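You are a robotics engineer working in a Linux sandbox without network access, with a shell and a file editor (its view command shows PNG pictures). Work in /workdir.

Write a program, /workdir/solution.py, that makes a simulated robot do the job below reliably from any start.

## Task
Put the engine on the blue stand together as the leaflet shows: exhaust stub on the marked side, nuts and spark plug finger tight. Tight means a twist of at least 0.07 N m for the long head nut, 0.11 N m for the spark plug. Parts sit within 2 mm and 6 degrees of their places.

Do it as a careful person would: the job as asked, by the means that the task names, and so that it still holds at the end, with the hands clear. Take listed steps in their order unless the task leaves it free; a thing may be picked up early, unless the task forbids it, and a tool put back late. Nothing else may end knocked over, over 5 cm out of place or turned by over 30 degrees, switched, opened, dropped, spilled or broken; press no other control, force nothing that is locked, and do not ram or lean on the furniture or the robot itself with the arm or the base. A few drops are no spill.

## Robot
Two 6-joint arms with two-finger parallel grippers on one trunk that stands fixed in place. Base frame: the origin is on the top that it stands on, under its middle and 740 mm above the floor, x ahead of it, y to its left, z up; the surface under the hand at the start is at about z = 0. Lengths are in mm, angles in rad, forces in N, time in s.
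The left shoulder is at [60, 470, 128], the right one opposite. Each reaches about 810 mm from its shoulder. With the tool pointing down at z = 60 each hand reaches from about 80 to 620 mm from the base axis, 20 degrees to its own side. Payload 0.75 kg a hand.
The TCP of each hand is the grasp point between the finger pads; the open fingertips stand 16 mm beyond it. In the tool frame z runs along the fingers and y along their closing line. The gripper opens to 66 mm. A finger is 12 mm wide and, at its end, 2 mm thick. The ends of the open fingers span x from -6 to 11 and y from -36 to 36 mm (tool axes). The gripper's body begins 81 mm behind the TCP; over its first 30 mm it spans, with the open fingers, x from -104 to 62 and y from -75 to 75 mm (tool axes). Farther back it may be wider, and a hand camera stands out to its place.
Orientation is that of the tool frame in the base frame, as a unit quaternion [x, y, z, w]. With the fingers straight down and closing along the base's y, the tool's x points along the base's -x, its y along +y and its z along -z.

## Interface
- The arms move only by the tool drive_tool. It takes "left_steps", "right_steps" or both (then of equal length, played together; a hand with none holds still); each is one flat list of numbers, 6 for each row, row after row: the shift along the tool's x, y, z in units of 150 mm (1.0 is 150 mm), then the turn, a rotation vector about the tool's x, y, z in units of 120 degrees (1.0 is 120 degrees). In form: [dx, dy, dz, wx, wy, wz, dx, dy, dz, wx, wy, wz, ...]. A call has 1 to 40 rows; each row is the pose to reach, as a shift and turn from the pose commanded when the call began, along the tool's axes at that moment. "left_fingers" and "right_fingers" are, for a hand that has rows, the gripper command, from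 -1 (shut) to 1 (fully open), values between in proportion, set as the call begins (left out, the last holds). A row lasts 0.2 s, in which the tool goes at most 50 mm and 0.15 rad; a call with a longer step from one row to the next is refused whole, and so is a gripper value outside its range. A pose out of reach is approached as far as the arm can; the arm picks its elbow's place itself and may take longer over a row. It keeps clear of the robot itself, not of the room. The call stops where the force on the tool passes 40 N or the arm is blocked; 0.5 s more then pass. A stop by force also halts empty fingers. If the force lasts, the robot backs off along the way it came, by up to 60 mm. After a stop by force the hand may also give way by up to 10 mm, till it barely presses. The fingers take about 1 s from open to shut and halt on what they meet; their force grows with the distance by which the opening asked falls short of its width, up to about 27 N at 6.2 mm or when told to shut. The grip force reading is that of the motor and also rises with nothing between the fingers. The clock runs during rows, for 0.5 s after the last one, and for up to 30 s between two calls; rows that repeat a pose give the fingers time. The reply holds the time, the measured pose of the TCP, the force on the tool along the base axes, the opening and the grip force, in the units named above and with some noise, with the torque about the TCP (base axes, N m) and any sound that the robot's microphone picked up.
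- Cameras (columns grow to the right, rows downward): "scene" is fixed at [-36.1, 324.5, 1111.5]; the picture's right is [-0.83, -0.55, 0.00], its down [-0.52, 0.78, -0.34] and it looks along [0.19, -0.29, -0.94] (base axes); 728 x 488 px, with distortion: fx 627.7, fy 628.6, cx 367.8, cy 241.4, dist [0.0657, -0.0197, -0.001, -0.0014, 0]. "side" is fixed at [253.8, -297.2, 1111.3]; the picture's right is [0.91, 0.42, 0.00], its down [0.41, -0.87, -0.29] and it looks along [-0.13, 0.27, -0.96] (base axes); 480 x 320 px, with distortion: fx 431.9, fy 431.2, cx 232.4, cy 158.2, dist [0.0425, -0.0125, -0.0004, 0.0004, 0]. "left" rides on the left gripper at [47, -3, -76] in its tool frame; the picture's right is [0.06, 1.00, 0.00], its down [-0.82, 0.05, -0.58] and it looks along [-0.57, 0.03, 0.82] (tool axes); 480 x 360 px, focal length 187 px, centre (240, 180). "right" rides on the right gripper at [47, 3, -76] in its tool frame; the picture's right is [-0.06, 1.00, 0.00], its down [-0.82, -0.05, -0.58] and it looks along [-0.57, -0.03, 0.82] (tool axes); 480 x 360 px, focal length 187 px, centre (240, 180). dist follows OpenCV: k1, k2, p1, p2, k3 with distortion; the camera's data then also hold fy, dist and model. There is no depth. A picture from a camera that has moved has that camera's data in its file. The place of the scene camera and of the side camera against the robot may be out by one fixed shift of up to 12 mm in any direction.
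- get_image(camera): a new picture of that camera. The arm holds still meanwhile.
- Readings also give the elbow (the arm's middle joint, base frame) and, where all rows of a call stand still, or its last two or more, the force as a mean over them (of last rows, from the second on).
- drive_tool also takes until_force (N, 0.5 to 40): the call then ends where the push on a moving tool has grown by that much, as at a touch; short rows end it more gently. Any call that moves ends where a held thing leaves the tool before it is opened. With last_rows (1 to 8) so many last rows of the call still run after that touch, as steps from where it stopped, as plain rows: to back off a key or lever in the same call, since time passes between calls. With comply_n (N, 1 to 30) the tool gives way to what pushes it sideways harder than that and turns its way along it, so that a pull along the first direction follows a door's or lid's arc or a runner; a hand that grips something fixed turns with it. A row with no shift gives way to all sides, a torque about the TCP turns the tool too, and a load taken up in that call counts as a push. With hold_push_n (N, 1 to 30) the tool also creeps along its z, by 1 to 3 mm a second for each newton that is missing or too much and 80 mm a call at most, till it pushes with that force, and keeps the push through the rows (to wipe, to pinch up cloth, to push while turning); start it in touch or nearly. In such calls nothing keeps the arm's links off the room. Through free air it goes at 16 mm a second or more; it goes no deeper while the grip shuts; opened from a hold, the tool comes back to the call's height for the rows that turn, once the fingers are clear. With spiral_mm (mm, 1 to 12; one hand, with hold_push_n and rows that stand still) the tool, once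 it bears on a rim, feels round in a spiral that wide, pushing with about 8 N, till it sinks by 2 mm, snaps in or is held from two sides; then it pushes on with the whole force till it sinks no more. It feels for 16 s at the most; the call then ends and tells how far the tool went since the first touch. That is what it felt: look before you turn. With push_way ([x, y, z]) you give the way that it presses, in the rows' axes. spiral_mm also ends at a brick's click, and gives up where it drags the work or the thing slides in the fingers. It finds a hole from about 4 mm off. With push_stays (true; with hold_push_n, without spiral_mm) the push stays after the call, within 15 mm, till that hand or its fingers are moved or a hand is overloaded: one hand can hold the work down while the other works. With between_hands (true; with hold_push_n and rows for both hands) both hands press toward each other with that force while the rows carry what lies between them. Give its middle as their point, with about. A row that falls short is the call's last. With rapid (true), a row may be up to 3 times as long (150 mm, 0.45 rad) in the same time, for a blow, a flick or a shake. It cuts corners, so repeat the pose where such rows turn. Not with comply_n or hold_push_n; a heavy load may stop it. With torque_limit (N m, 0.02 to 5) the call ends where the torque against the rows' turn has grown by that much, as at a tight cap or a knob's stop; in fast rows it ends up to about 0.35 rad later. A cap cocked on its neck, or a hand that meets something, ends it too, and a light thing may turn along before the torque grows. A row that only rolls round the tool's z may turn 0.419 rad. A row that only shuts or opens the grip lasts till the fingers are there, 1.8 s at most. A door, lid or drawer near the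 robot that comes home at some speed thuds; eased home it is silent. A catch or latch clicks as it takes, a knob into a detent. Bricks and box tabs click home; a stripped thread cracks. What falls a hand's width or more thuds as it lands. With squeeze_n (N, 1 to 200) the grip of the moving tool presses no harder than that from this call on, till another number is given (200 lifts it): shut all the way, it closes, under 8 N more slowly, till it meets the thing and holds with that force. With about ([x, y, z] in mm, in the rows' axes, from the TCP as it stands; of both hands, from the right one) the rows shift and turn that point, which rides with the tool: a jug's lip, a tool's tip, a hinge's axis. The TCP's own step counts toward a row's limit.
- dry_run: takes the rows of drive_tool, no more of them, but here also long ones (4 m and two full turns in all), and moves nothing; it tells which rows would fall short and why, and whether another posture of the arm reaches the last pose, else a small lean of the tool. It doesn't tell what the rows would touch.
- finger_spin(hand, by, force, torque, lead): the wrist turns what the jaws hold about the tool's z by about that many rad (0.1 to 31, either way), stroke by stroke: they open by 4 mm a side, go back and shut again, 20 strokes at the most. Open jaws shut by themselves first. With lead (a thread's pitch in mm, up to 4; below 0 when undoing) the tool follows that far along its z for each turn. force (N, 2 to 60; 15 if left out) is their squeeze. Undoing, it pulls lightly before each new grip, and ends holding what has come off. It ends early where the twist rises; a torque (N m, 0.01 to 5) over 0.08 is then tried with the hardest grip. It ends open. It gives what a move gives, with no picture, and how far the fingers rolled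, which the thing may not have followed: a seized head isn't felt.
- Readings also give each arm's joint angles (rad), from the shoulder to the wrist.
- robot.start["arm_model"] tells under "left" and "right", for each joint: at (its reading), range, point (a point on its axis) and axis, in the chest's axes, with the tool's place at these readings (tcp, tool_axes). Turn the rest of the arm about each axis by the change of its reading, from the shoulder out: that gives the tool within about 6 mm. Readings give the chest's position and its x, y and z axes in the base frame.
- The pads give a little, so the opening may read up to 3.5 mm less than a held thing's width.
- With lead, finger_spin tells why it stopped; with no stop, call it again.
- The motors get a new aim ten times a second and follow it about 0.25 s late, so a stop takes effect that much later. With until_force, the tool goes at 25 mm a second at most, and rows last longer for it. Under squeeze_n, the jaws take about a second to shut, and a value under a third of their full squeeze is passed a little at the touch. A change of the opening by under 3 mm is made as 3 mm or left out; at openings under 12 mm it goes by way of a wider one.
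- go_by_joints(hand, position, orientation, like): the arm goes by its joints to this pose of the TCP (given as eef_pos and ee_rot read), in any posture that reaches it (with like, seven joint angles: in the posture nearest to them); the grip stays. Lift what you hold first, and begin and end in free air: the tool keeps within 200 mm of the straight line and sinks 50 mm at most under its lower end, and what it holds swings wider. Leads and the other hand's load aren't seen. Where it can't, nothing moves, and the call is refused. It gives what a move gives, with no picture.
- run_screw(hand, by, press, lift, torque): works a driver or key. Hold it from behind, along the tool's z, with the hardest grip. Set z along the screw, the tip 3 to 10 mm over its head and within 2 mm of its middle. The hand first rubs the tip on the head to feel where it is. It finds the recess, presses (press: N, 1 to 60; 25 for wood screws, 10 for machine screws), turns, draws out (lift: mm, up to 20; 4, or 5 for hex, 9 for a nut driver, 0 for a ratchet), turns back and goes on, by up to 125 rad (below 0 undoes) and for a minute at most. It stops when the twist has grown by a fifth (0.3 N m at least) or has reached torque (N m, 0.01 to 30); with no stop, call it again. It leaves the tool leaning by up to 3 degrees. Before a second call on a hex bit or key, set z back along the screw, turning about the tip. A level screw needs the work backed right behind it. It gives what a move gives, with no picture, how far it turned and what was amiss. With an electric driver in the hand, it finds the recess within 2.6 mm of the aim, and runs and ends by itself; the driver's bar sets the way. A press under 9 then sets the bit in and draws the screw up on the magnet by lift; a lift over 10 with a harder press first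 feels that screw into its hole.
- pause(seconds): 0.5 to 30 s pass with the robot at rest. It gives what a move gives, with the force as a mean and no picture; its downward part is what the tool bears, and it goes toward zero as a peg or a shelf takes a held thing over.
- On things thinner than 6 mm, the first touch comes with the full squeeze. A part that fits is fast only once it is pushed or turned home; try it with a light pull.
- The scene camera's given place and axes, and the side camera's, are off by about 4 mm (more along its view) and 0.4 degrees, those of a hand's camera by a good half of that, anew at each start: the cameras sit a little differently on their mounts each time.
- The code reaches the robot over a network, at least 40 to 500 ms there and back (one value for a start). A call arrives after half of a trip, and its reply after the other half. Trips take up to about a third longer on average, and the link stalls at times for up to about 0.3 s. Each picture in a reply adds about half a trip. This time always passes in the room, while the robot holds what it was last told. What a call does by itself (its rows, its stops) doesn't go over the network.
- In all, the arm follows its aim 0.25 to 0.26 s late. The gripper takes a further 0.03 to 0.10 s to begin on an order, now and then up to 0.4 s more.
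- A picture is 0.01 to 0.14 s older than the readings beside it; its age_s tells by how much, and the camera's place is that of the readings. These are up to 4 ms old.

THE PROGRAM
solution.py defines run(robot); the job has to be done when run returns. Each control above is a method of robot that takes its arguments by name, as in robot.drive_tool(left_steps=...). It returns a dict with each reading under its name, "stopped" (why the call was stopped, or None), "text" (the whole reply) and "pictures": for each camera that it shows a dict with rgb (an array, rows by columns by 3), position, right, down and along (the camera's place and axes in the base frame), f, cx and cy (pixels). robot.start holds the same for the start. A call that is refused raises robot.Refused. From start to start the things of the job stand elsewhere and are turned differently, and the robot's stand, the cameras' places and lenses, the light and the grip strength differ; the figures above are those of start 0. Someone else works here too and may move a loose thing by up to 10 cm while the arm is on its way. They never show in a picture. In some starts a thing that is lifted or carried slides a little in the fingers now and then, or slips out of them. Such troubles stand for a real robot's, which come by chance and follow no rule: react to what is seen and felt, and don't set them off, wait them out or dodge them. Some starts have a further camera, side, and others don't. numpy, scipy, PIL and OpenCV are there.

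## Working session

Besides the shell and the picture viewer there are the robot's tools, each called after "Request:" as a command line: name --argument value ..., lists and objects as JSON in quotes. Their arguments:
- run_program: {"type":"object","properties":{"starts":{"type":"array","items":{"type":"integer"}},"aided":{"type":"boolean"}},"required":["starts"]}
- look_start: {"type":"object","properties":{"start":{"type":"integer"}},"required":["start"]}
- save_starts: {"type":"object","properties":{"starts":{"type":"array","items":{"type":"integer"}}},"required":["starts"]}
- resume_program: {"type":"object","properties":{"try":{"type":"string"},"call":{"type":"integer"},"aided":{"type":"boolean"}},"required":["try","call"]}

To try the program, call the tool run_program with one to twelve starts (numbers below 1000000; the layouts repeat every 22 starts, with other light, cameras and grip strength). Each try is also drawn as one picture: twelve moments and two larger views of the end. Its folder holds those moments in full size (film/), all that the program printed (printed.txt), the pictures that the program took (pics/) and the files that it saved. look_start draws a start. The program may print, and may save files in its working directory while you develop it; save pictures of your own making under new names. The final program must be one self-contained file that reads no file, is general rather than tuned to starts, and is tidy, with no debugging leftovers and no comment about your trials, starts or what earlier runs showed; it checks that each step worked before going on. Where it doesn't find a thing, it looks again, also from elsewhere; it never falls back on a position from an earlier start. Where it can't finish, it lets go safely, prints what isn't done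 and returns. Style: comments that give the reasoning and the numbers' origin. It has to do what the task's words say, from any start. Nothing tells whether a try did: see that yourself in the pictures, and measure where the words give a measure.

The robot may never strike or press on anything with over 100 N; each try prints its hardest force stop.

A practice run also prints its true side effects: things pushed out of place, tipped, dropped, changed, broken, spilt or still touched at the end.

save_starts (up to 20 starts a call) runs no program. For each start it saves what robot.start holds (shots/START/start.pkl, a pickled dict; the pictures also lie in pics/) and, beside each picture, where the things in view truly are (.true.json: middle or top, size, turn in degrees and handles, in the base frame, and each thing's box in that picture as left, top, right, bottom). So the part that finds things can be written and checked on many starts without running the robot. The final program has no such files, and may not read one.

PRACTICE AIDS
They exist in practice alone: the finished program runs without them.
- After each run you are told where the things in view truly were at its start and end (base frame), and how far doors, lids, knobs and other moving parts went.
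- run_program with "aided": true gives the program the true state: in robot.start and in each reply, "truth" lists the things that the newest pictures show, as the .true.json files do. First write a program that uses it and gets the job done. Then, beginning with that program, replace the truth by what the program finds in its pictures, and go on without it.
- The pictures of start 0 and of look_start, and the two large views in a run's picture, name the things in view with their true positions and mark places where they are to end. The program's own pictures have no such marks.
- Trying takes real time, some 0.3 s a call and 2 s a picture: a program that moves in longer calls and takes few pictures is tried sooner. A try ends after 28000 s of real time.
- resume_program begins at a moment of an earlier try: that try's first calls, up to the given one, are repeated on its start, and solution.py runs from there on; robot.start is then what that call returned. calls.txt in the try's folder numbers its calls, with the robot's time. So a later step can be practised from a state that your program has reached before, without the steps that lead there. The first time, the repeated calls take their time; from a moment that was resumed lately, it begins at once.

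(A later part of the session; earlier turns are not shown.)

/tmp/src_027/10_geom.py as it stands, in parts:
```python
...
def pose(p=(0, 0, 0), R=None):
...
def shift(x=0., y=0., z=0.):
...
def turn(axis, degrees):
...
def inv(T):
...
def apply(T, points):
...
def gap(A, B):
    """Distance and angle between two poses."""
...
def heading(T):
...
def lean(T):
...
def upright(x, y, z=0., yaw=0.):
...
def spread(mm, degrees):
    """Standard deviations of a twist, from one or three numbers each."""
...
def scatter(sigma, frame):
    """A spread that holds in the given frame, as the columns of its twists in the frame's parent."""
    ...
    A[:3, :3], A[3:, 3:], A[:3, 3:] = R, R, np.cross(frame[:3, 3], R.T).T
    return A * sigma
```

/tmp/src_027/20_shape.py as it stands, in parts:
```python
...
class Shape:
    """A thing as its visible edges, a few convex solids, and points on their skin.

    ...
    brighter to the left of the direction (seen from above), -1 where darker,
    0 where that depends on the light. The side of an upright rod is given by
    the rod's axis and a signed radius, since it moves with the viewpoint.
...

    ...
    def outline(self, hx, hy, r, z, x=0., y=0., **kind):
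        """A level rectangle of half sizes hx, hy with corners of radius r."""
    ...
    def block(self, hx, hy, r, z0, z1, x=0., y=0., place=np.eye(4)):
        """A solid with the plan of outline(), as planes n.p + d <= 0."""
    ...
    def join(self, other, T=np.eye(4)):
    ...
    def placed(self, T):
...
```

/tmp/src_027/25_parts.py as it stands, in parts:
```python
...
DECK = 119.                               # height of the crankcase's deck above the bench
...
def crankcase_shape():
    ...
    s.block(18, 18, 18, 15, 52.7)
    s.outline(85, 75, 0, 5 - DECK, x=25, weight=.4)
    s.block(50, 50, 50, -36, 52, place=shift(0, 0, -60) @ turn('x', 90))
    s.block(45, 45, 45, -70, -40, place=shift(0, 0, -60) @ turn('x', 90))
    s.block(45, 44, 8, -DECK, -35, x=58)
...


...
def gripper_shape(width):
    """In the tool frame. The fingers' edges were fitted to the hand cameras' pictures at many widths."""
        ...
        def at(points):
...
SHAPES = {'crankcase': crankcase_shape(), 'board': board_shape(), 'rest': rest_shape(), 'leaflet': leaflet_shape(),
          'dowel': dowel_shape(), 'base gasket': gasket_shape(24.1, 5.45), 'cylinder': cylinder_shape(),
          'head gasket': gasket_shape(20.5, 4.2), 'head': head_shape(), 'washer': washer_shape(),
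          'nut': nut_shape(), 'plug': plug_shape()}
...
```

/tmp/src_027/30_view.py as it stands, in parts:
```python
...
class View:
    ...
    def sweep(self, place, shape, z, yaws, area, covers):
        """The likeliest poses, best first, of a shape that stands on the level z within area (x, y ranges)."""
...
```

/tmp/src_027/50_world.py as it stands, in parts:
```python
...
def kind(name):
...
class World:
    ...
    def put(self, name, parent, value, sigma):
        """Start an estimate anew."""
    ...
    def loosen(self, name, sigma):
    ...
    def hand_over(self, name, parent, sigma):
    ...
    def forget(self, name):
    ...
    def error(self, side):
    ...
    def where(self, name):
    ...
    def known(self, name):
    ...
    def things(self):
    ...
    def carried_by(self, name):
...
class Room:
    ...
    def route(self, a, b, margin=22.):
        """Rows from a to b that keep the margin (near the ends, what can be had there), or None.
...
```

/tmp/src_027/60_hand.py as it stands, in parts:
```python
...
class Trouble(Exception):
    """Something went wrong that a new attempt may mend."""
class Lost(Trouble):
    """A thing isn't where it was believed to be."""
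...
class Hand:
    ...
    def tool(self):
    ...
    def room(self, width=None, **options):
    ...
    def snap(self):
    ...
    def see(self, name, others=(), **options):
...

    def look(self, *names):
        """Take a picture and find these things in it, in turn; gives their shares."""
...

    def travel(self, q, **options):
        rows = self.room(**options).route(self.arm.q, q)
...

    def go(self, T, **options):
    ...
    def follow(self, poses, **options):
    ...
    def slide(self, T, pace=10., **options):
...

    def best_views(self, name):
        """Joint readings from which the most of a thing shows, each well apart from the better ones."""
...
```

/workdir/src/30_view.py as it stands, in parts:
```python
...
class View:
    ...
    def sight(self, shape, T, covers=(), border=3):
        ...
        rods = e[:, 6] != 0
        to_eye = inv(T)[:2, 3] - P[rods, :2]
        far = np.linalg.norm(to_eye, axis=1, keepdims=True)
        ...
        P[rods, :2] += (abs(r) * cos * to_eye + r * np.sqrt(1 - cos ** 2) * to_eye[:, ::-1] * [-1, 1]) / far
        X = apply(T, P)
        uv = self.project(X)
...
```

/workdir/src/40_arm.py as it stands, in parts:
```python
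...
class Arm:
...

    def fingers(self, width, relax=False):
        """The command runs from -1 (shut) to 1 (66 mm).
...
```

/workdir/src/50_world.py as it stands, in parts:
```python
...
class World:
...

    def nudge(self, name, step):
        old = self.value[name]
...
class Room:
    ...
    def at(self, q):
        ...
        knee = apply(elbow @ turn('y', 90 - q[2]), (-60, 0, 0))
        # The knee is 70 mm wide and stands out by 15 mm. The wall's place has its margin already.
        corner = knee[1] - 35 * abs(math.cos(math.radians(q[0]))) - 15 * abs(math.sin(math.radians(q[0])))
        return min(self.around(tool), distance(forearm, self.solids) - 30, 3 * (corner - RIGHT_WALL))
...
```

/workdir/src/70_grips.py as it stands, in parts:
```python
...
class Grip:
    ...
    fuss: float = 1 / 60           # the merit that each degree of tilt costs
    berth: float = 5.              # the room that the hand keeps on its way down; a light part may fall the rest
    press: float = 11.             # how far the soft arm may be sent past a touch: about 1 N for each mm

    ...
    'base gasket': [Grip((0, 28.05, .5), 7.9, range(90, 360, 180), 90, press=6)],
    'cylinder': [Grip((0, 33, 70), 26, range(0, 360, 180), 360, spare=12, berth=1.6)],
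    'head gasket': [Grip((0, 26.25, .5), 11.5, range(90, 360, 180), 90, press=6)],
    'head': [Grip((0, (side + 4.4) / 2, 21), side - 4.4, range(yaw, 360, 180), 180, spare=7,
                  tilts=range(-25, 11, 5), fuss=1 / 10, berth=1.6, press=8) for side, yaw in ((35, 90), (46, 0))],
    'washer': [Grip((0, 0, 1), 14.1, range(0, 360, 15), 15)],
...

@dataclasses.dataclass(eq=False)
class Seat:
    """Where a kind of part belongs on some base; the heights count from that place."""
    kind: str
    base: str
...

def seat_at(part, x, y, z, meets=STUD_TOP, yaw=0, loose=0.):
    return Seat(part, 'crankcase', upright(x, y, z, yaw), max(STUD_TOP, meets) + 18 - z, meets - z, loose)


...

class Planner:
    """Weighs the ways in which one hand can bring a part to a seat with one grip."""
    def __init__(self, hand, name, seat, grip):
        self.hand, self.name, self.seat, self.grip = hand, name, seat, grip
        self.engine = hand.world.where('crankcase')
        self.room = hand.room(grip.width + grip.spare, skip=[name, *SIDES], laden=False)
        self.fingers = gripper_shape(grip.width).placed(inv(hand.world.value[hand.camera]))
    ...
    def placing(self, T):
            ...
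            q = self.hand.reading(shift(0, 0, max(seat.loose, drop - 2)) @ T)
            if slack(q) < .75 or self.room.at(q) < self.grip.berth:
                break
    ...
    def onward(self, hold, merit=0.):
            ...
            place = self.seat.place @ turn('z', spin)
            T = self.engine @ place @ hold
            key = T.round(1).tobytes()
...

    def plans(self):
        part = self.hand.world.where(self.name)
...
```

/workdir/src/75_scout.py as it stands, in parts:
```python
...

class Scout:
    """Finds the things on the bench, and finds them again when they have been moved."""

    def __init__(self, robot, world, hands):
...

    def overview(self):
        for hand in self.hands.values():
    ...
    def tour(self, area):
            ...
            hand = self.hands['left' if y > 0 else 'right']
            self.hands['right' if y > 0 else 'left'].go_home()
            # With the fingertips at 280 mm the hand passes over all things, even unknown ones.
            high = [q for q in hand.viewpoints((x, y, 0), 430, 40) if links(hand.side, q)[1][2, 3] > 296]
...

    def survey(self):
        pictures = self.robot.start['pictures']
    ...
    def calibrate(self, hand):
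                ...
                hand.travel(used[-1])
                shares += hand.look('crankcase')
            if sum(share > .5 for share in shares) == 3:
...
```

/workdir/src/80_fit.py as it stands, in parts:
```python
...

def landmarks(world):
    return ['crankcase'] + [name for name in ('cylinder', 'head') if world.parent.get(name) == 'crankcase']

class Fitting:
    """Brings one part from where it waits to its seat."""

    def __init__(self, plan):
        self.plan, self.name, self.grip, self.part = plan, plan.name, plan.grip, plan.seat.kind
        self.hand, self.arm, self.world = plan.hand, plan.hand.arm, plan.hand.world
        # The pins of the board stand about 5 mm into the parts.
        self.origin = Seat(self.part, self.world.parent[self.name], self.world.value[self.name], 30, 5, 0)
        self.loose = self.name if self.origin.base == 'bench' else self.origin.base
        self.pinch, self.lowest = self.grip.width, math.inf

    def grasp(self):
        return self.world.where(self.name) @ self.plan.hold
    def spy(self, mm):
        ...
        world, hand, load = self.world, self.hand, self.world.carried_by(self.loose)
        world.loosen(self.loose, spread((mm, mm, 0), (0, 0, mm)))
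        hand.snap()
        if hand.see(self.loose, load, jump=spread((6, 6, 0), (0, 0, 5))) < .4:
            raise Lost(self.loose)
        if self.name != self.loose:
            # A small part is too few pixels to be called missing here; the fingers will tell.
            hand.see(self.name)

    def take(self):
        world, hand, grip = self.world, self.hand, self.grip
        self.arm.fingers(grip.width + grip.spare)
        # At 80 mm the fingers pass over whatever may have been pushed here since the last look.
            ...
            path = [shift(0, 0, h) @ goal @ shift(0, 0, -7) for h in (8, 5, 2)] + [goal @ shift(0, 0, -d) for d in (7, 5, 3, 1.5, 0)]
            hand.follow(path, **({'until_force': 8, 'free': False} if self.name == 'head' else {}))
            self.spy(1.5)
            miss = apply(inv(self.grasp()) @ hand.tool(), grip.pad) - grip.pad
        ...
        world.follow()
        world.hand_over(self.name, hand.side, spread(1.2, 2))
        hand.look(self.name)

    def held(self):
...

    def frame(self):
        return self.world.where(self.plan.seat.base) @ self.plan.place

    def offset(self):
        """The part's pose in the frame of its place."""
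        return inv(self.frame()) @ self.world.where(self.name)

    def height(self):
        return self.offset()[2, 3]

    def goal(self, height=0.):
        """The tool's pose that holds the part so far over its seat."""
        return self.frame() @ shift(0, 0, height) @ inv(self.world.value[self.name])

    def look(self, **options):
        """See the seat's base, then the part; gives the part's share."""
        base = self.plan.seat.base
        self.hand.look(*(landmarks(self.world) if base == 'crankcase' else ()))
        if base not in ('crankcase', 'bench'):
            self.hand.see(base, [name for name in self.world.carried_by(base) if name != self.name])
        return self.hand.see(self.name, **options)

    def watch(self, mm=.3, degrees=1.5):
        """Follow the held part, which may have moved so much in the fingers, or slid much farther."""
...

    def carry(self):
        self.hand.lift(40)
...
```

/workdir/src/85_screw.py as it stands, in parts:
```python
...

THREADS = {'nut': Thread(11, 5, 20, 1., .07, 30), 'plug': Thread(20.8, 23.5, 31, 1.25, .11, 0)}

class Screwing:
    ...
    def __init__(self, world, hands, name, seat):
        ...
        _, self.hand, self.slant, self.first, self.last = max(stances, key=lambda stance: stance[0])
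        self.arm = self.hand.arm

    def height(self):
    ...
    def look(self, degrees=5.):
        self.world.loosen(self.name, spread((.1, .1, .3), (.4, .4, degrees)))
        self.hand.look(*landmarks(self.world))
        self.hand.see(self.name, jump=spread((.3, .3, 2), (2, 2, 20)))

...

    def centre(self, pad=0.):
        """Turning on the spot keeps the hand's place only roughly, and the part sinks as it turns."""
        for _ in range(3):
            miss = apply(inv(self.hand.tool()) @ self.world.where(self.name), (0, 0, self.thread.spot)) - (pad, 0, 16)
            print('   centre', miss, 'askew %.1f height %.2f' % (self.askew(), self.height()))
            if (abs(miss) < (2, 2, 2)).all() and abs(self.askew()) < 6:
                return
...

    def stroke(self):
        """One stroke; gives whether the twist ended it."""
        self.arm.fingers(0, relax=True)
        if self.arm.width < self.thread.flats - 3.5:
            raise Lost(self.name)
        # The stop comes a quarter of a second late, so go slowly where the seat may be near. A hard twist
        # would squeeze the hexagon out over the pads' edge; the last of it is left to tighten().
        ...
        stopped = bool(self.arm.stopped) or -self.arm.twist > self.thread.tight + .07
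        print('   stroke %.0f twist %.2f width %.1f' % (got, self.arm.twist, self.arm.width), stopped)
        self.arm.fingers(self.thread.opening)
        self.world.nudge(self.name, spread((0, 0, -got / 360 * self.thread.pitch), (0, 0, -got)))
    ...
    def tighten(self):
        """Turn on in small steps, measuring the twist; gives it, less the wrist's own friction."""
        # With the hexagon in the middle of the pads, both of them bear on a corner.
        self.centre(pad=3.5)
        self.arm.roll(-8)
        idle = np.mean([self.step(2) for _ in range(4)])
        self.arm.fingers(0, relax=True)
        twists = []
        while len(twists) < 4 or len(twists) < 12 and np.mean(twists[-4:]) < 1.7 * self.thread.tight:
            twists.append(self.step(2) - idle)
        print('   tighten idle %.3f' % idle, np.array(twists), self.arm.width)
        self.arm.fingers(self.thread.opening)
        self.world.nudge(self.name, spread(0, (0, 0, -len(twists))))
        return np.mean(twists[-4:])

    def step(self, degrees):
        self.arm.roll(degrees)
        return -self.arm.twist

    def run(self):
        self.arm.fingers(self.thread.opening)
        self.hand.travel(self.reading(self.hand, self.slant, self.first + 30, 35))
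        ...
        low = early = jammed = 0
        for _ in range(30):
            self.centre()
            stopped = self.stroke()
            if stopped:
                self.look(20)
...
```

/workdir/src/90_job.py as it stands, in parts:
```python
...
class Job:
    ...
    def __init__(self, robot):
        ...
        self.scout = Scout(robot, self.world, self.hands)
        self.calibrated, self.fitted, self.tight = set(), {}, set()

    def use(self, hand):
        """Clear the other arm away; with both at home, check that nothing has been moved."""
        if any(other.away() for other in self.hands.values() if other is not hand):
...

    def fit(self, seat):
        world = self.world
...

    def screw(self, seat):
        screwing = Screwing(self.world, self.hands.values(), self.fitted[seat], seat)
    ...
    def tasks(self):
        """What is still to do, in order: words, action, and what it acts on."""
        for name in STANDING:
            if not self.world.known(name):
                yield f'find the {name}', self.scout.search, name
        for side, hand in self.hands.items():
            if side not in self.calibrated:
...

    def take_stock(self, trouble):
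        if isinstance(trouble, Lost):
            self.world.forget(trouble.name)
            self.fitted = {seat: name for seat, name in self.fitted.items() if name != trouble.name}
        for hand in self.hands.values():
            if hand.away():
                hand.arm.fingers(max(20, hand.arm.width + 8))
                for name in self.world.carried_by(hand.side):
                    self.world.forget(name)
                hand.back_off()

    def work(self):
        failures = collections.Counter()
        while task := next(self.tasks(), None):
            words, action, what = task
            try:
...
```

```bash
cd /workdir
python3 - <<'EOF'
def sub(f,a,b,n=1):
    s=open(f).read(); assert s.count(a)>=1,(f,a); assert n!=1 or s.count(a)==1,(f,a,s.count(a)); open(f,'w').write(s.replace(a,b))
def between(f,a,b,new):
    s=open(f).read(); i=s.index(a); j=s.index(b,i) if b else len(s); open(f,'w').write(s[:i]+new+s[j:])
# rods along any axis
f='src/30_view.py'
between(f,"        to_eye = inv(T)[:2, 3]","        X = apply(T, P)",'''        axis, r = e[rods, 3:6], e[rods, 6:7]
        aside = np.cross(axis, inv(T)[:3, 3] - P[rods])
        far = np.linalg.norm(aside, axis=1, keepdims=True)
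        cos = np.minimum(abs(r) / far, 1.)
        P[rods] += (abs(r) * cos * np.cross(aside, axis) + r * np.sqrt(1 - cos ** 2) * aside) / far
''')
sub('src/20_shape.py',"The side of an upright rod","The side of a rod")
sub('src/25_parts.py',"    s.outline(85, 75, 0, 5 - DECK, x=25, weight=.4)\n","    s.outline(85, 75, 0, 5 - DECK, x=25, weight=.4)\n    s.block(85, 75, 0, -DECK, 5 - DECK, x=25)\n")

f='src/50_world.py'
sub(f,'''    def nudge(self''','''    def landmarks(self):
        """What is fixed or fitted, and large enough to tell where a hand is."""
        return ['crankcase'] + [name for name in ('cylinder', 'head') if self.parent.get(name) == 'crankcase']

    def level(self, x, y, under):
        """The highest top at a spot that lies under the given height."""
        heights = np.arange(0, under, .5)
        points = np.c_[0 * heights + x, 0 * heights + y, heights, 0 * heights + 1]
        inside = np.any([(planes @ points.T).max(0) <= 0 for planes in self.covers('bench', SIDES)], 0)
        return heights[inside].max(initial=0)

    def nudge(self''')
sub(f,'''        # The knee is 70 mm wide and stands out by 15 mm. The wall's place has its margin already.
''','''        # The knee is 70 mm wide and stands out by 15 mm. A third of the usual margins will do for it.
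''')

f='src/60_hand.py'
between(f,"    def look(self, *names):","    def travel(",'''    def look(self, name, base='crankcase', **options):
        """Take a picture, find the hand's own place by the base in it, and then the thing; gives its share."""
        self.snap()
        if base in ('board', 'rest'):
            self.see(base, [other for other in self.world.carried_by(base) if other != name])
        for landmark in self.world.landmarks() if base == 'crankcase' else ():
            if landmark != name:
                self.see(landmark)
        return self.see(name, **options)

''')
between(f,"    def best_views(",None,'''    def views_of(self, name, distances):
        """Merits and joint readings of the views of a thing: the larger and the less hidden, the better."""
        world, place = self.world, self.world.where(name)
        mount, solids = world.value[self.camera], world.covers('bench', [name, *SIDES])
        fingers = gripper_shape(self.arm.width).placed(inv(mount))
        for far in distances:
            for q in self.viewpoints(apply(place, SHAPES[kind(name)].edges[:, :3].mean(0)), far, 20):
                T = links(self.side, q + world.error(self.side))[1]
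                shown = self.shows(T, name, place, fingers + [planes @ T @ mount for planes in solids])
                yield shown * 150 / far - abs(q - self.arm.q).max() / 2000 + .05 * self.away(), q
''')

f='src/70_grips.py'
between(f,"    berth: float","    press: float","    heavy: bool = False            # it has to be set down; a light part may slide down its stud by itself\n")
sub(f,"spare=12, berth=1.6","spare=12, heavy=True")
sub(f,"berth=1.6, press=8","heavy=True, press=8")
sub(f,"self.room.at(q) < self.grip.berth","self.room.at(q) < (1.6 if self.grip.heavy else 5)")
sub(f,'''        self.engine = hand.world.where('crankcase')
''','''        self.base, self.engine = hand.world.where(seat.base), hand.world.where('crankcase')
''')
sub(f,"T = self.engine @ place @ hold","T = self.base @ place @ hold")
between(f,"    def plans(self):",None,'''    def stray_holds(self, part):
        """A dropped part lies right on a top, so the fingertips go down to that top and no farther.

        If it lies on its side, the tool tilts far toward one end, so that it can later stand the part up.
        """
        grip, level = self.grip, apply(part, SHAPES[kind(self.name)].skin)[:, 2].min()
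        if lean(part) > 45:
            grip = dataclasses.replace(grip, yaws=range(0, 360, 30), tilts=[*range(-75, -44, 5), *range(45, 76, 5)])
        for hold in grip.holds():
            T = part @ hold
            T = shift(0, 0, max(0, level + .2 - apply(T, gripper_shape(grip.width).skin)[:, 2].min())) @ T
            # Raised so, the pads still have to reach 0.5 mm past the middle of the pinch.
            if abs(T[2, 1]) < .2 and apply(inv(T) @ part @ hold, grip.pad)[2] < 15.5:
                yield inv(part) @ T

    def plans(self):
        part = self.hand.world.where(self.name)
        stray = is_stray(self.hand.world, self.name)
        for hold in self.stray_holds(part) if stray else self.grip.holds():
            taking = self.ease(part @ hold, (3 * stray, 15, 45, 80))
            if taking > 0:
                yield from self.onward(hold, taking - lean(part @ hold @ DOWN) * self.grip.fuss)
''')
sub(f,'''class Planner:''','''def is_stray(world, name):
    """A small part that lies loose, off its pin or rest."""
    return world.parent[name] == 'bench' and name not in ('cylinder', 'head')


class Planner:''')

f='src/75_scout.py'
sub(f,'''

class Scout:''','''# How a dropped part comes to rest on a level: on an end, or on its side.
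RESTING = {'dowel': [np.eye(4), shift(-7.5, 0, 4.7) @ turn('y', 90)],
           'nut': [np.eye(4), shift(-9.75, 0, 5.5) @ turn('y', 90)],
           'plug': [shift(-26, 0, 10.4) @ turn('y', 90) @ turn('z', 30)]}


class Scout:''')
sub(f,'''    def overview(self):''','''    def clear_for(self, hand):
        for other in self.hands.values():
            if other is not hand:
                other.go_home()

    def overview(self):''')
sub(f,"            self.hands['right' if y > 0 else 'left'].go_home()\n","            self.clear_for(hand)\n")
sub(f,"shares += hand.look('crankcase')","shares.append(hand.look('crankcase'))")
sub(f,'''    def survey(self):''','''    def visit(self, name, distances=(150, 190, 240)):
        """Take the hands to where a thing should show best, one place after the other, well apart."""
        views = [(merit, hand, q) for hand in self.hands.values() for merit, q in hand.views_of(name, distances)]
        used = []
        for merit, hand, q in sorted(views, key=lambda view: -view[0]):
            if merit > .08 and all(hand is not other or abs(q - old).max() > 30 for other, old in used):
                used.append((hand, q))
                self.clear_for(hand)
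                if hand.room().route(hand.arm.q, q) is not None:
                    hand.travel(q)
                    yield hand

    def confirm(self, name, base, T, sigma, jump=None):
        """Suppose that a thing is at T on base; it is, if it shows there in two views of three."""
        self.world.put(name, base, T, sigma)
        shares = []
        for hand in itertools.islice(self.visit(name), 3):
            shares.append(hand.look(name, 'crankcase' if base == 'bench' else base, least=.42, jump=jump))
            print('   confirm', name, base, shares, self.world.where(name)[:3, 3])
            if sum(share >= .42 for share in shares) == 2:
                return True
            if max(shares) < .2 or len(shares) == 2 and max(shares) < .42:
                break
        self.world.forget(name)
        return False

    def suspects(self, name, hand, z, area):
        """Poses in which a dropped part seems to lie on about the level z, in a hand's newest picture."""
        world, place, found = self.world, self.world.where(hand.camera), []
        shape, covers = SHAPES[kind(name)], world.covers(hand.camera, [name])
        taken = [world.where(other)[:3, 3] for other in world.things() if kind(other) in GRIPS]
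        for rest in RESTING.get(kind(name), [np.eye(4)]):
            yaws = (0, 360) if kind(name) == 'plug' else (0, 180) if lean(rest) else (0, 90)
            for share, T in hand.view.sweep(place, Shape(brass=shape.brass).join(shape, rest), z, yaws, area, covers):
                # Along the ray, onto the top that is there.
                level = world.level(*T[:2, 3], z + 12)
                spot = place[:3, 3] + (T[:3, 3] - place[:3, 3]) * (level - place[2, 3]) / (T[2, 3] - place[2, 3])
                if share > .45 and abs(level - z) < 12 and all(math.dist(spot, other) > 15 for other in taken):
                    found.append((share, upright(*spot, heading(T)) @ rest, rest))
        return sorted(found, key=lambda f: -f[0])

    def comb(self, name, middle):
        """Look for a dropped part on the engine and on the bench, in rings round where it fell."""
        world, tried = self.world, []
        x, y, _ = world.where('crankcase')[:3, 3]
        top = world.level(x + 32, y, 300)
        rings = [middle + radius * np.array([math.cos(a), math.sin(a)])
                 for radius, n in ((0, 1), (110, 6), (240, 10)) for a in np.arange(n) * 2 * math.pi / n]
        spots = [(x, y, top, 50)] * (math.dist(middle, (x, y)) < 100) + [(*spot, 4, 150) for spot in rings]
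        for x, y, z, reach in spots:
            world.put(name, 'bench', upright(x, y, z + 5), spread(1, 1))
            hand = next(self.visit(name, (200, 260)), None)
            world.forget(name)
            if hand is None:
                continue
            hand.look('crankcase')
            for share, T, rest in self.suspects(name, hand, z, ((x - reach, x + reach), (y - reach, y + reach)))[:3]:
                print('   suspect', name, round(share, 2), T[:3, 3], heading(T @ inv(rest)), lean(rest))
                if sum(gap(T, old)[0] < 6 for old in tried) < 2:
                    tried.append(T)
                    if self.confirm(name, 'bench', T, scatter(spread((3, 3, .7), (1.5, 4, 10)), inv(rest))):
                        return
        raise Lost(name)

    def survey(self):''')

f='src/80_fit.py'
between(f,"def landmarks(world):","class Fitting:","")
between(f,"    def __init__(self, plan):","    def grasp(self):",'''    def __init__(self, plan):
        self.plan, self.name, self.grip, self.part = plan, plan.name, plan.grip, plan.seat.kind
        self.hand, self.arm, self.world = plan.hand, plan.hand.arm, plan.hand.world
        self.origin, self.stray = present_seat(self.world, self.name), is_stray(self.world, self.name)
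        self.loose = self.origin.base if self.origin.base in ('board', 'rest') else self.name
        self.pinch = self.grip.width

''')
sub(f,'''        if hand.see(self.loose, load, jump=spread((6, 6, 0), (0, 0, 5))) < .4:
            raise Lost(self.loose)
        if self.name != self.loose:
            # A small part is too few pixels to be called missing here; the fingers will tell.
            hand.see(self.name)
''','''        # A small part is too few pixels to be called missing here; the fingers will tell.
        if hand.see(self.loose, load, jump=level_spread(world.where(self.loose), 6, 5)) < .4 and not self.stray:
            raise Lost(self.loose)
        if self.name != self.loose:
            hand.see(self.name)
''')
sub(f,"world.loosen(self.loose, spread((mm, mm, 0), (0, 0, mm)))","world.loosen(self.loose, level_spread(world.where(self.loose), mm, mm))")
sub(f,'''            hand.follow(path, **({'until_force': 8, 'free': False} if self.name == 'head' else {}))
''','''            if self.stray or self.name == 'head':
                # Here the fingertips go down till they touch.
                hand.follow(path + [shift(0, 0, -2 * self.stray) @ goal], until_force=8, free=False)
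            elif not hand.follow(path):
                raise Trouble(f'the hand was stopped on its way to the {self.part}')
''')
sub(f,'''        world.hand_over(self.name, hand.side, spread(1.2, 2))
        hand.look(self.name)
''','''        # A hexagon that was taken by its corners rolls onto its flats.
        world.hand_over(self.name, hand.side, spread(1.2, (3, 3, 15) if self.stray else 2))
        hand.look(self.name, 'bench')
''')
between(f,"    def frame(self):","    def watch(",'''    def offset(self):
        """How far the part is from its place, in the axes of the seat's base."""
        return (inv(self.world.where(self.plan.seat.base)) @ self.world.where(self.name))[:3, 3] - self.plan.place[:3, 3]

    def height(self):
        return self.offset()[2]

    def aside(self):
        return math.hypot(*self.offset()[:2])

    def goal(self, height=0.):
        """The tool's pose that holds the part so far over its seat."""
        return self.world.where(self.plan.seat.base) @ shift(0, 0, height) @ self.plan.place @ inv(self.world.value[self.name])

    def look(self, **options):
        return self.hand.look(self.name, self.plan.seat.base, **options)

''')
between(f,"    def carry(self):",None,'''    def rise(self):
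        """Straight up, off the pin or the studs."""
        self.hand.lift(max(1, self.plan.seat.hover - self.height()) if self.aside() < 10 else 40, free=self.aside() >= 10)

    def carry(self):
        self.rise()
        self.watch(.4, 2)
        if self.grip.heavy and abs(self.arm.width - self.pinch) > 1.5:
            raise Trouble(f'the {self.part} is slipping')
        self.replan()
        for _ in range(3):
            self.hand.go(self.goal(self.plan.seat.hover))
            self.watch(1, 3)
            if not self.replan():
                break

    def press(self, poses):
        """Where the arm is stiff, a few millimetres past a touch would press hard."""
        self.hand.follow(poses, free=False, until_force=20)
        self.watch(.5, 3)

    def wiggle(self, height, radius):
        """Go round twice while pressing on, which frees the joints and lets the chamfers guide the part."""
        ring = [shift(radius * math.cos(a), radius * math.sin(a)) for a in np.arange(16) * math.pi / 4]
        self.press([way @ self.goal(height) for way in ring + [np.eye(4)]])
        print('wiggle', self.offset(), self.arm.force)

    def line_up(self):
        """Come to rest just over the entry; the joints are most exact after a short run in one way."""
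        entry = self.plan.seat.entry
        for allowed in (1.8, 2.2, 2.6, 3):
            self.hand.slide(self.goal(entry + 13), free=False)
            self.hand.sink(self.goal(entry), (10, 7, 4.5))
            self.watch()
            print('over', self.offset() - (0, 0, entry))
            if self.aside() < allowed:
                return
        raise Trouble(f'the {self.part} could not be lined up')

    def set_on(self):
        """Bring the part down through the seat's entry."""
        entry, press = self.plan.seat.entry, self.grip.press
        # The studs' chamfers are 2 mm long.
        inside = entry - np.clip(entry - self.plan.drop - 1.5, 2.3, 3.2)
        for _ in range(5):
            self.line_up()
            self.press([self.goal(entry + h) for h in (3.5, 2.5, 1.6, .9, .2, -.5, -1.2, -2, -3, -4.5, -6)])
            print('after', self.offset() - (0, 0, entry), self.arm.force)
            for depth, radius in ((3 + press / 2, 1.2), (press, 2.2)):
                if self.height() > inside:
                    self.wiggle(entry - depth, radius)
            if self.height() <= inside and self.aside() < 2.5:
                return
        raise Trouble(f'the {self.part} did not go on')

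    def lower(self):
        """Down the studs, 30 mm between looks; what sticks on the way is wiggled."""
        drop, stalls = self.plan.drop, 0
        while (height := self.height()) > drop + 1.5 and stalls < 3:
            aim = max(drop, height - 30)
            self.hand.sink(self.goal(), np.linspace(height, aim, 2 + int((height - aim) / 5))[1:], free=False, until_force=14)
            self.watch()
            print('lower', aim, self.offset(), self.arm.force)
            if self.height() > height - 1.5:
                # A light part that sits on its stud finds the rest of the way best by itself.
                if not self.grip.heavy or self.height() < drop + 3:
                    return
                stalls += 1
                self.wiggle(self.height() - self.grip.press, .8 * stalls)

    def let_go(self):
        """Open and rise clear; gives whether the part is sure to lie in its place."""
        world, hand, seat, height = self.world, self.hand, self.plan.seat, self.height()
        clear = hand.tool()[2, 3] + seat.hover - height
        self.arm.fingers(self.grip.width + self.grip.spare, relax=True)
        world.put(self.name, seat.base, shift(0, 0, seat.loose) @ self.plan.place, spread((.5, .5, 1.5), (1, 1, 4 if seat.loose else 1)))
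        share = self.look()
        hand.slide(hand.tool() @ shift(0, 0, -7), free=False)
        hand.lift(max(10, clear - hand.tool()[2, 3]))
        share = max(share, self.look())
        print('clear', self.offset(), share)
        # A light part that has gone well down its stud can't have left it, even if it is hidden now.
        return not self.grip.heavy and height < seat.entry - 15 or share >= .45 and seat.holds(world.value[self.name])

    def put_back(self):
        """Set the part down where it was taken from."""
        if self.aside() < 10:
            self.rise()
        self.plan = dataclasses.replace(self.plan, seat=self.origin, place=self.origin.place, drop=0)
        self.hand.go(self.goal(self.origin.hover))
        try:
            self.set_on()
        finally:
            if not self.let_go():
                raise Lost(self.name)

    def run(self):
        """Gives whether the part is sure to lie in its place."""
        self.take()
        try:
            self.carry()
            self.set_on()
        except Trouble:
            if not self.held():
                raise Lost(self.name) from None
            self.put_back()
            raise
        # What leaves the fingers now slides down the stud by itself.
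        with contextlib.suppress(Lost):
            self.lower()
        return self.let_go()
''')
sub('src/10_geom.py','''    return A * sigma
''','''    return A * sigma


def level_spread(T, mm, degrees):
    """The spread of a thing at T that may slide and turn on a level top, in its own frame."""
    return scatter(spread((mm, mm, 0), (0, 0, degrees)), pose(R=T[:3, :3].T))
''')
f='src/70_grips.py'
sub(f,'''

def seat_at(''','''
    def holds(self, T):
        """Whether a part at T lies in this seat, as far as pictures can tell."""
        return math.dist(T[:3, 3], self.place[:3, 3] + (0, 0, self.loose)) < 2.5


def present_seat(world, name):
    """The seat that a waiting part is in. The board's pins stand 5 mm into the parts, the plug 12.5 mm in its socket."""
    entry = 12.5 if kind(name) == 'plug' and world.parent[name] == 'board' else 5
    return Seat(kind(name), world.parent[name], world.value[name], entry + 25, entry, 0)


def seat_at(''')

f='src/85_screw.py'
sub(f,'''        self.hand.look(*landmarks(self.world))
        self.hand.see(self.name, jump''','''        self.hand.look(self.name, jump''')
sub(f,'''    def centre(self, pad=0.):
        """Turning on the spot keeps the hand's place only roughly, and the part sinks as it turns."""
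        for _ in range(3):''','''    def centre(self, pad=0., allowed=2.):
        """Turning on the spot keeps the hand's place only roughly, and the part sinks as it turns."""
        for _ in range(4):''')
sub(f,"(abs(miss) < (2, 2, 2)).all()","(abs(miss) < (2, allowed, 2)).all()")
sub(f,'''        self.arm.fingers(0, relax=True)
        if self.arm.width < self.thread.flats - 3.5:
            raise Lost(self.name)
''','''        # Until the thread has caught, a sideways pull makes the part climb off: aim well and press it on.
        self.centre(allowed=2 if caught else 1.2)
        self.arm.fingers(0, relax=True)
        if not self.pinched():
            return self.missed()
        if not caught:
            self.hand.lift(-2.5, free=False)
''')
sub(f,"    def stroke(self):\n","""    def pinched(self):
        return self.arm.width > self.thread.flats - 3.5

    def missed(self):
        \"\"\"The fingers have shut on something thinner than the hexagon.\"\"\"
        self.arm.fingers(self.thread.opening)
        self.misses += 1
        if self.misses > 2 or self.look(20) < .3:
            raise Lost(self.name)
        return False

    def stroke(self, caught):
""")
sub(f,"        self.hand.look(self.name, jump","        return self.hand.look(self.name, jump")
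sub(f,"        self.arm = self.hand.arm\n","        self.arm, self.misses = self.hand.arm, 0\n")
sub(f,'''self.arm.twist, self.arm.width), stopped)
        self.arm.fingers(self.thread.opening)''','''self.arm.twist, self.arm.width), stopped)
        self.arm.fingers(self.thread.opening, relax=True)''')
between(f,"        # With the hexagon in the middle of the pads","    def step(",'''        self.arm.roll(-8)
        idle = np.mean([self.step(2) for _ in range(4)])
        self.look(0)
        # With the hexagon in the middle of the pads, both of them bear on a corner.
        self.centre(pad=3.5)
        self.arm.fingers(0, relax=True)
        twists = []
        while len(twists) < 4 or len(twists) < 12 and np.mean(twists[-4:]) < 1.7 * self.thread.tight:
            if not self.pinched():
                return self.missed()
            twists.append(self.step(2) - idle)
        print('   tighten idle %.3f' % idle, np.array(twists), self.arm.width)
        self.arm.fingers(self.thread.opening, relax=True)
        self.world.nudge(self.name, spread(0, (0, 0, -len(twists))))
        return np.mean(twists[-4:])

''')
sub(f,'''        for _ in range(30):
            self.centre()
            stopped = self.stroke()
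''','''        for count in range(30):
            stopped = self.stroke(caught=count > 1 or self.height() < self.seat.loose - 2)
''')
sub(f,"Thread(20.8, 23.5, 31,","Thread(20.8, 22.5, 30,")

f='src/90_job.py'
between(f,"        self.calibrated, self.fitted","    def use(",'''        self.calibrated, self.fitted, self.tight = set(), {}, set()
        self.homes, self.lost, self.failed = {}, {}, []

''')
between(f,"    def fit(self, seat):","    def screw(",'''    def best_plan(self, names, seat):
        """Grips that have failed before count less."""
        def merit(plan):
            return plan.merit - 1.5 * sum((old.name, old.hand) == (plan.name, plan.hand) and gap(old.hold, plan.hold)[1] < 25
                                          for old in self.failed)

        plans = (plan for hand in self.hands.values() for name in names for grip in GRIPS[seat.kind]
                 for plan in Planner(hand, name, seat, grip).plans())
        return max(plans, key=merit, default=None)

    def plan(self, seat):
        """What lies astray goes first; if no one grip brings it to the seat, by way of its old place."""
        world = self.world
        waiting = [name for name in world.things() if kind(name) == seat.kind and name not in self.fitted.values()]
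        for name in waiting:
            home = self.homes.setdefault(name, present_seat(world, name))
            if world.parent[name] != home.base or gap(world.value[name], home.place)[0] > 15:
                for goal in (seat, seat, home, home):
                    if plan := self.best_plan([name], goal):
                        return plan
                    if seat.kind in LENGTHS:
                        world.put(name, 'bench', world.where(name) @ shift(0, 0, LENGTHS[seat.kind]) @ turn('y', 180), spread(1.5, 3))
        return self.best_plan(waiting, seat)

    def fit(self, seat):
        plan = self.plan(seat)
        if plan is None:
            raise Trouble(f'no hand reaches both the {seat.kind} and its place')
        print('plan', plan.name, plan.hand.side, plan.seat.base, 'drop %.1f merit %.2f tilt %.0f' % (plan.drop, plan.merit, math.degrees(math.asin(plan.hold[2, 0]))))
        self.use(plan.hand)
        try:
            sure = Fitting(plan).run()
        except Trouble as trouble:
            self.failed += [] if isinstance(trouble, Lost) else [plan]
            raise
        if not sure:
            raise Lost(plan.name)
        if plan.seat is seat:
            self.fitted[seat] = plan.name
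        else:
            del self.homes[plan.name]

    def find(self, name):
        """A part may have fallen into its place or back onto its pin; else it is looked for on the bench."""
        world, scout, spot = self.world, self.scout, self.lost.get(name)
        step = next((step for step in STEPS if any(seat not in self.fitted for seat in step)), [])
        seats = [seat for seat in step if seat.kind == kind(name) and seat not in self.fitted]
        seats += [self.homes[name]] if name in self.homes and name not in STANDING else []
        for seat in seats:
            if spot is not None and math.dist(spot, (world.where(seat.base) @ seat.place)[:2, 3]) < 30:
                sigma = spread((.6, .6, 1.5), (1, 1, 17 if seat.kind in THREADS else 1))
                if scout.confirm(name, seat.base, shift(0, 0, seat.loose) @ seat.place, sigma, spread((.7, .7, 7), (4, 4, 2))):
                    # What hangs on its studs is taken again if it is heavy; else the next part pushes it home.
                    if seat in step and (name not in STANDING or seat.holds(world.value[name])):
                        self.fitted[seat] = name
                    break
        else:
            scout.search(name) if name in STANDING else scout.comb(name, spot)
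        self.lost.pop(name, None)

''')
sub(f,'''        for name in STANDING:
            if not self.world.known(name):
                yield f'find the {name}', self.scout.search, name
''','''        for name in dict.fromkeys([*STANDING, *self.lost]):
            if not self.world.known(name):
                yield f'find the {kind(name)}', self.find, name
''')
between(f,"    def take_stock(","    def work(",'''    def take_stock(self, trouble):
        """Let go, rise clear, and strike out what can no longer be relied on."""
        world = self.world
        gone = [trouble.name] if isinstance(trouble, Lost) else []
        for name in gone + [name for side in SIDES for name in world.carried_by(side)]:
            if world.known(name):
                self.lost[name] = world.where(name)[:2, 3]
            world.forget(name)
            self.fitted = {seat: other for seat, other in self.fitted.items() if other != name}
        for hand in self.hands.values():
            if hand.away():
                hand.arm.fingers(max(20, hand.arm.width + 8 * hand.arm.gripping()), relax=True)
                hand.back_off()

''')
sub('src/40_arm.py','''    def fingers(self''','''    def gripping(self):
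        return self.reply[self.side + '_grasp_force'] > 5

    def fingers(self''')
sub('src/70_grips.py','''

@dataclasses.dataclass(eq=False)
class Seat''','''# These are the same at both ends, so either end may go down.
LENGTHS = {'dowel': 15., 'nut': 19.5}


@dataclasses.dataclass(eq=False)
class Seat''')
EOF
python3 dev/build.py dev/full.py; cd dev; timeout 550 python3 off2.py 4 > /tmp/o4.txt 2>&1; grep -v "^   #" /tmp/o4.txt | grep -i "trouble\|could\|Traceback\|Error\|together\|Not done\|^calls" | head -5 | cut -c1-200; tail -8 /tmp/o4.txt | cut -c1-200
```

```text
The engine is together.
calls 771 robot s 0.0 real s 64 cpu 63 rss 223
   centre [-3.45  0.01  2.52] askew 0.0 height -2.04
   #767 t0 l n2 by [ 1.89  2.84 -2.52] miss [0.02 0.12 0.68] dq [-0.01 -0.07 -0.02  0.    0.    0.  ] F [ 0.8  0.6 -0.3]
   centre [ 0.1  -0.01  0.68] askew 0.3 height -2.04
   twist 0.200 height -2.04
   #770 t0 l n9 by [-1.91 -3.04 34.32] miss [-0.03 -0.    0.35] dq [ 0.   -0.01 -0.05  0.    0.02 -0.  ] F [ 0.8  0.6 -0.3]
   #771 t0 l n17 by [104.49 442.56  53.78] miss [ 0.79 -0.01 -0.9 ] dq [ 0.05  0.24 -0.02 -0.06  0.02  0.04] F [ 0.8  0.6 -0.3]
The engine is together.
calls 771 robot s 0.0 real s 64 cpu 63 rss 223
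```

```bash
cd /workdir; ls; wc -l src/*.py dev/hooks.py dev/full.py
```

```text
dev
pics
runs
shots
solution.py
src
start0
v
    90 src/10_geom.py
   110 src/20_shape.py
   218 src/25_parts.py
   220 src/30_view.py
   178 src/40_arm.py
   232 src/50_world.py
   123 src/60_hand.py
   165 src/70_grips.py
   181 src/75_scout.py
   221 src/80_fit.py
   177 src/85_screw.py
   141 src/90_job.py
   133 dev/hooks.py
    19 dev/full.py
  2208 total
```

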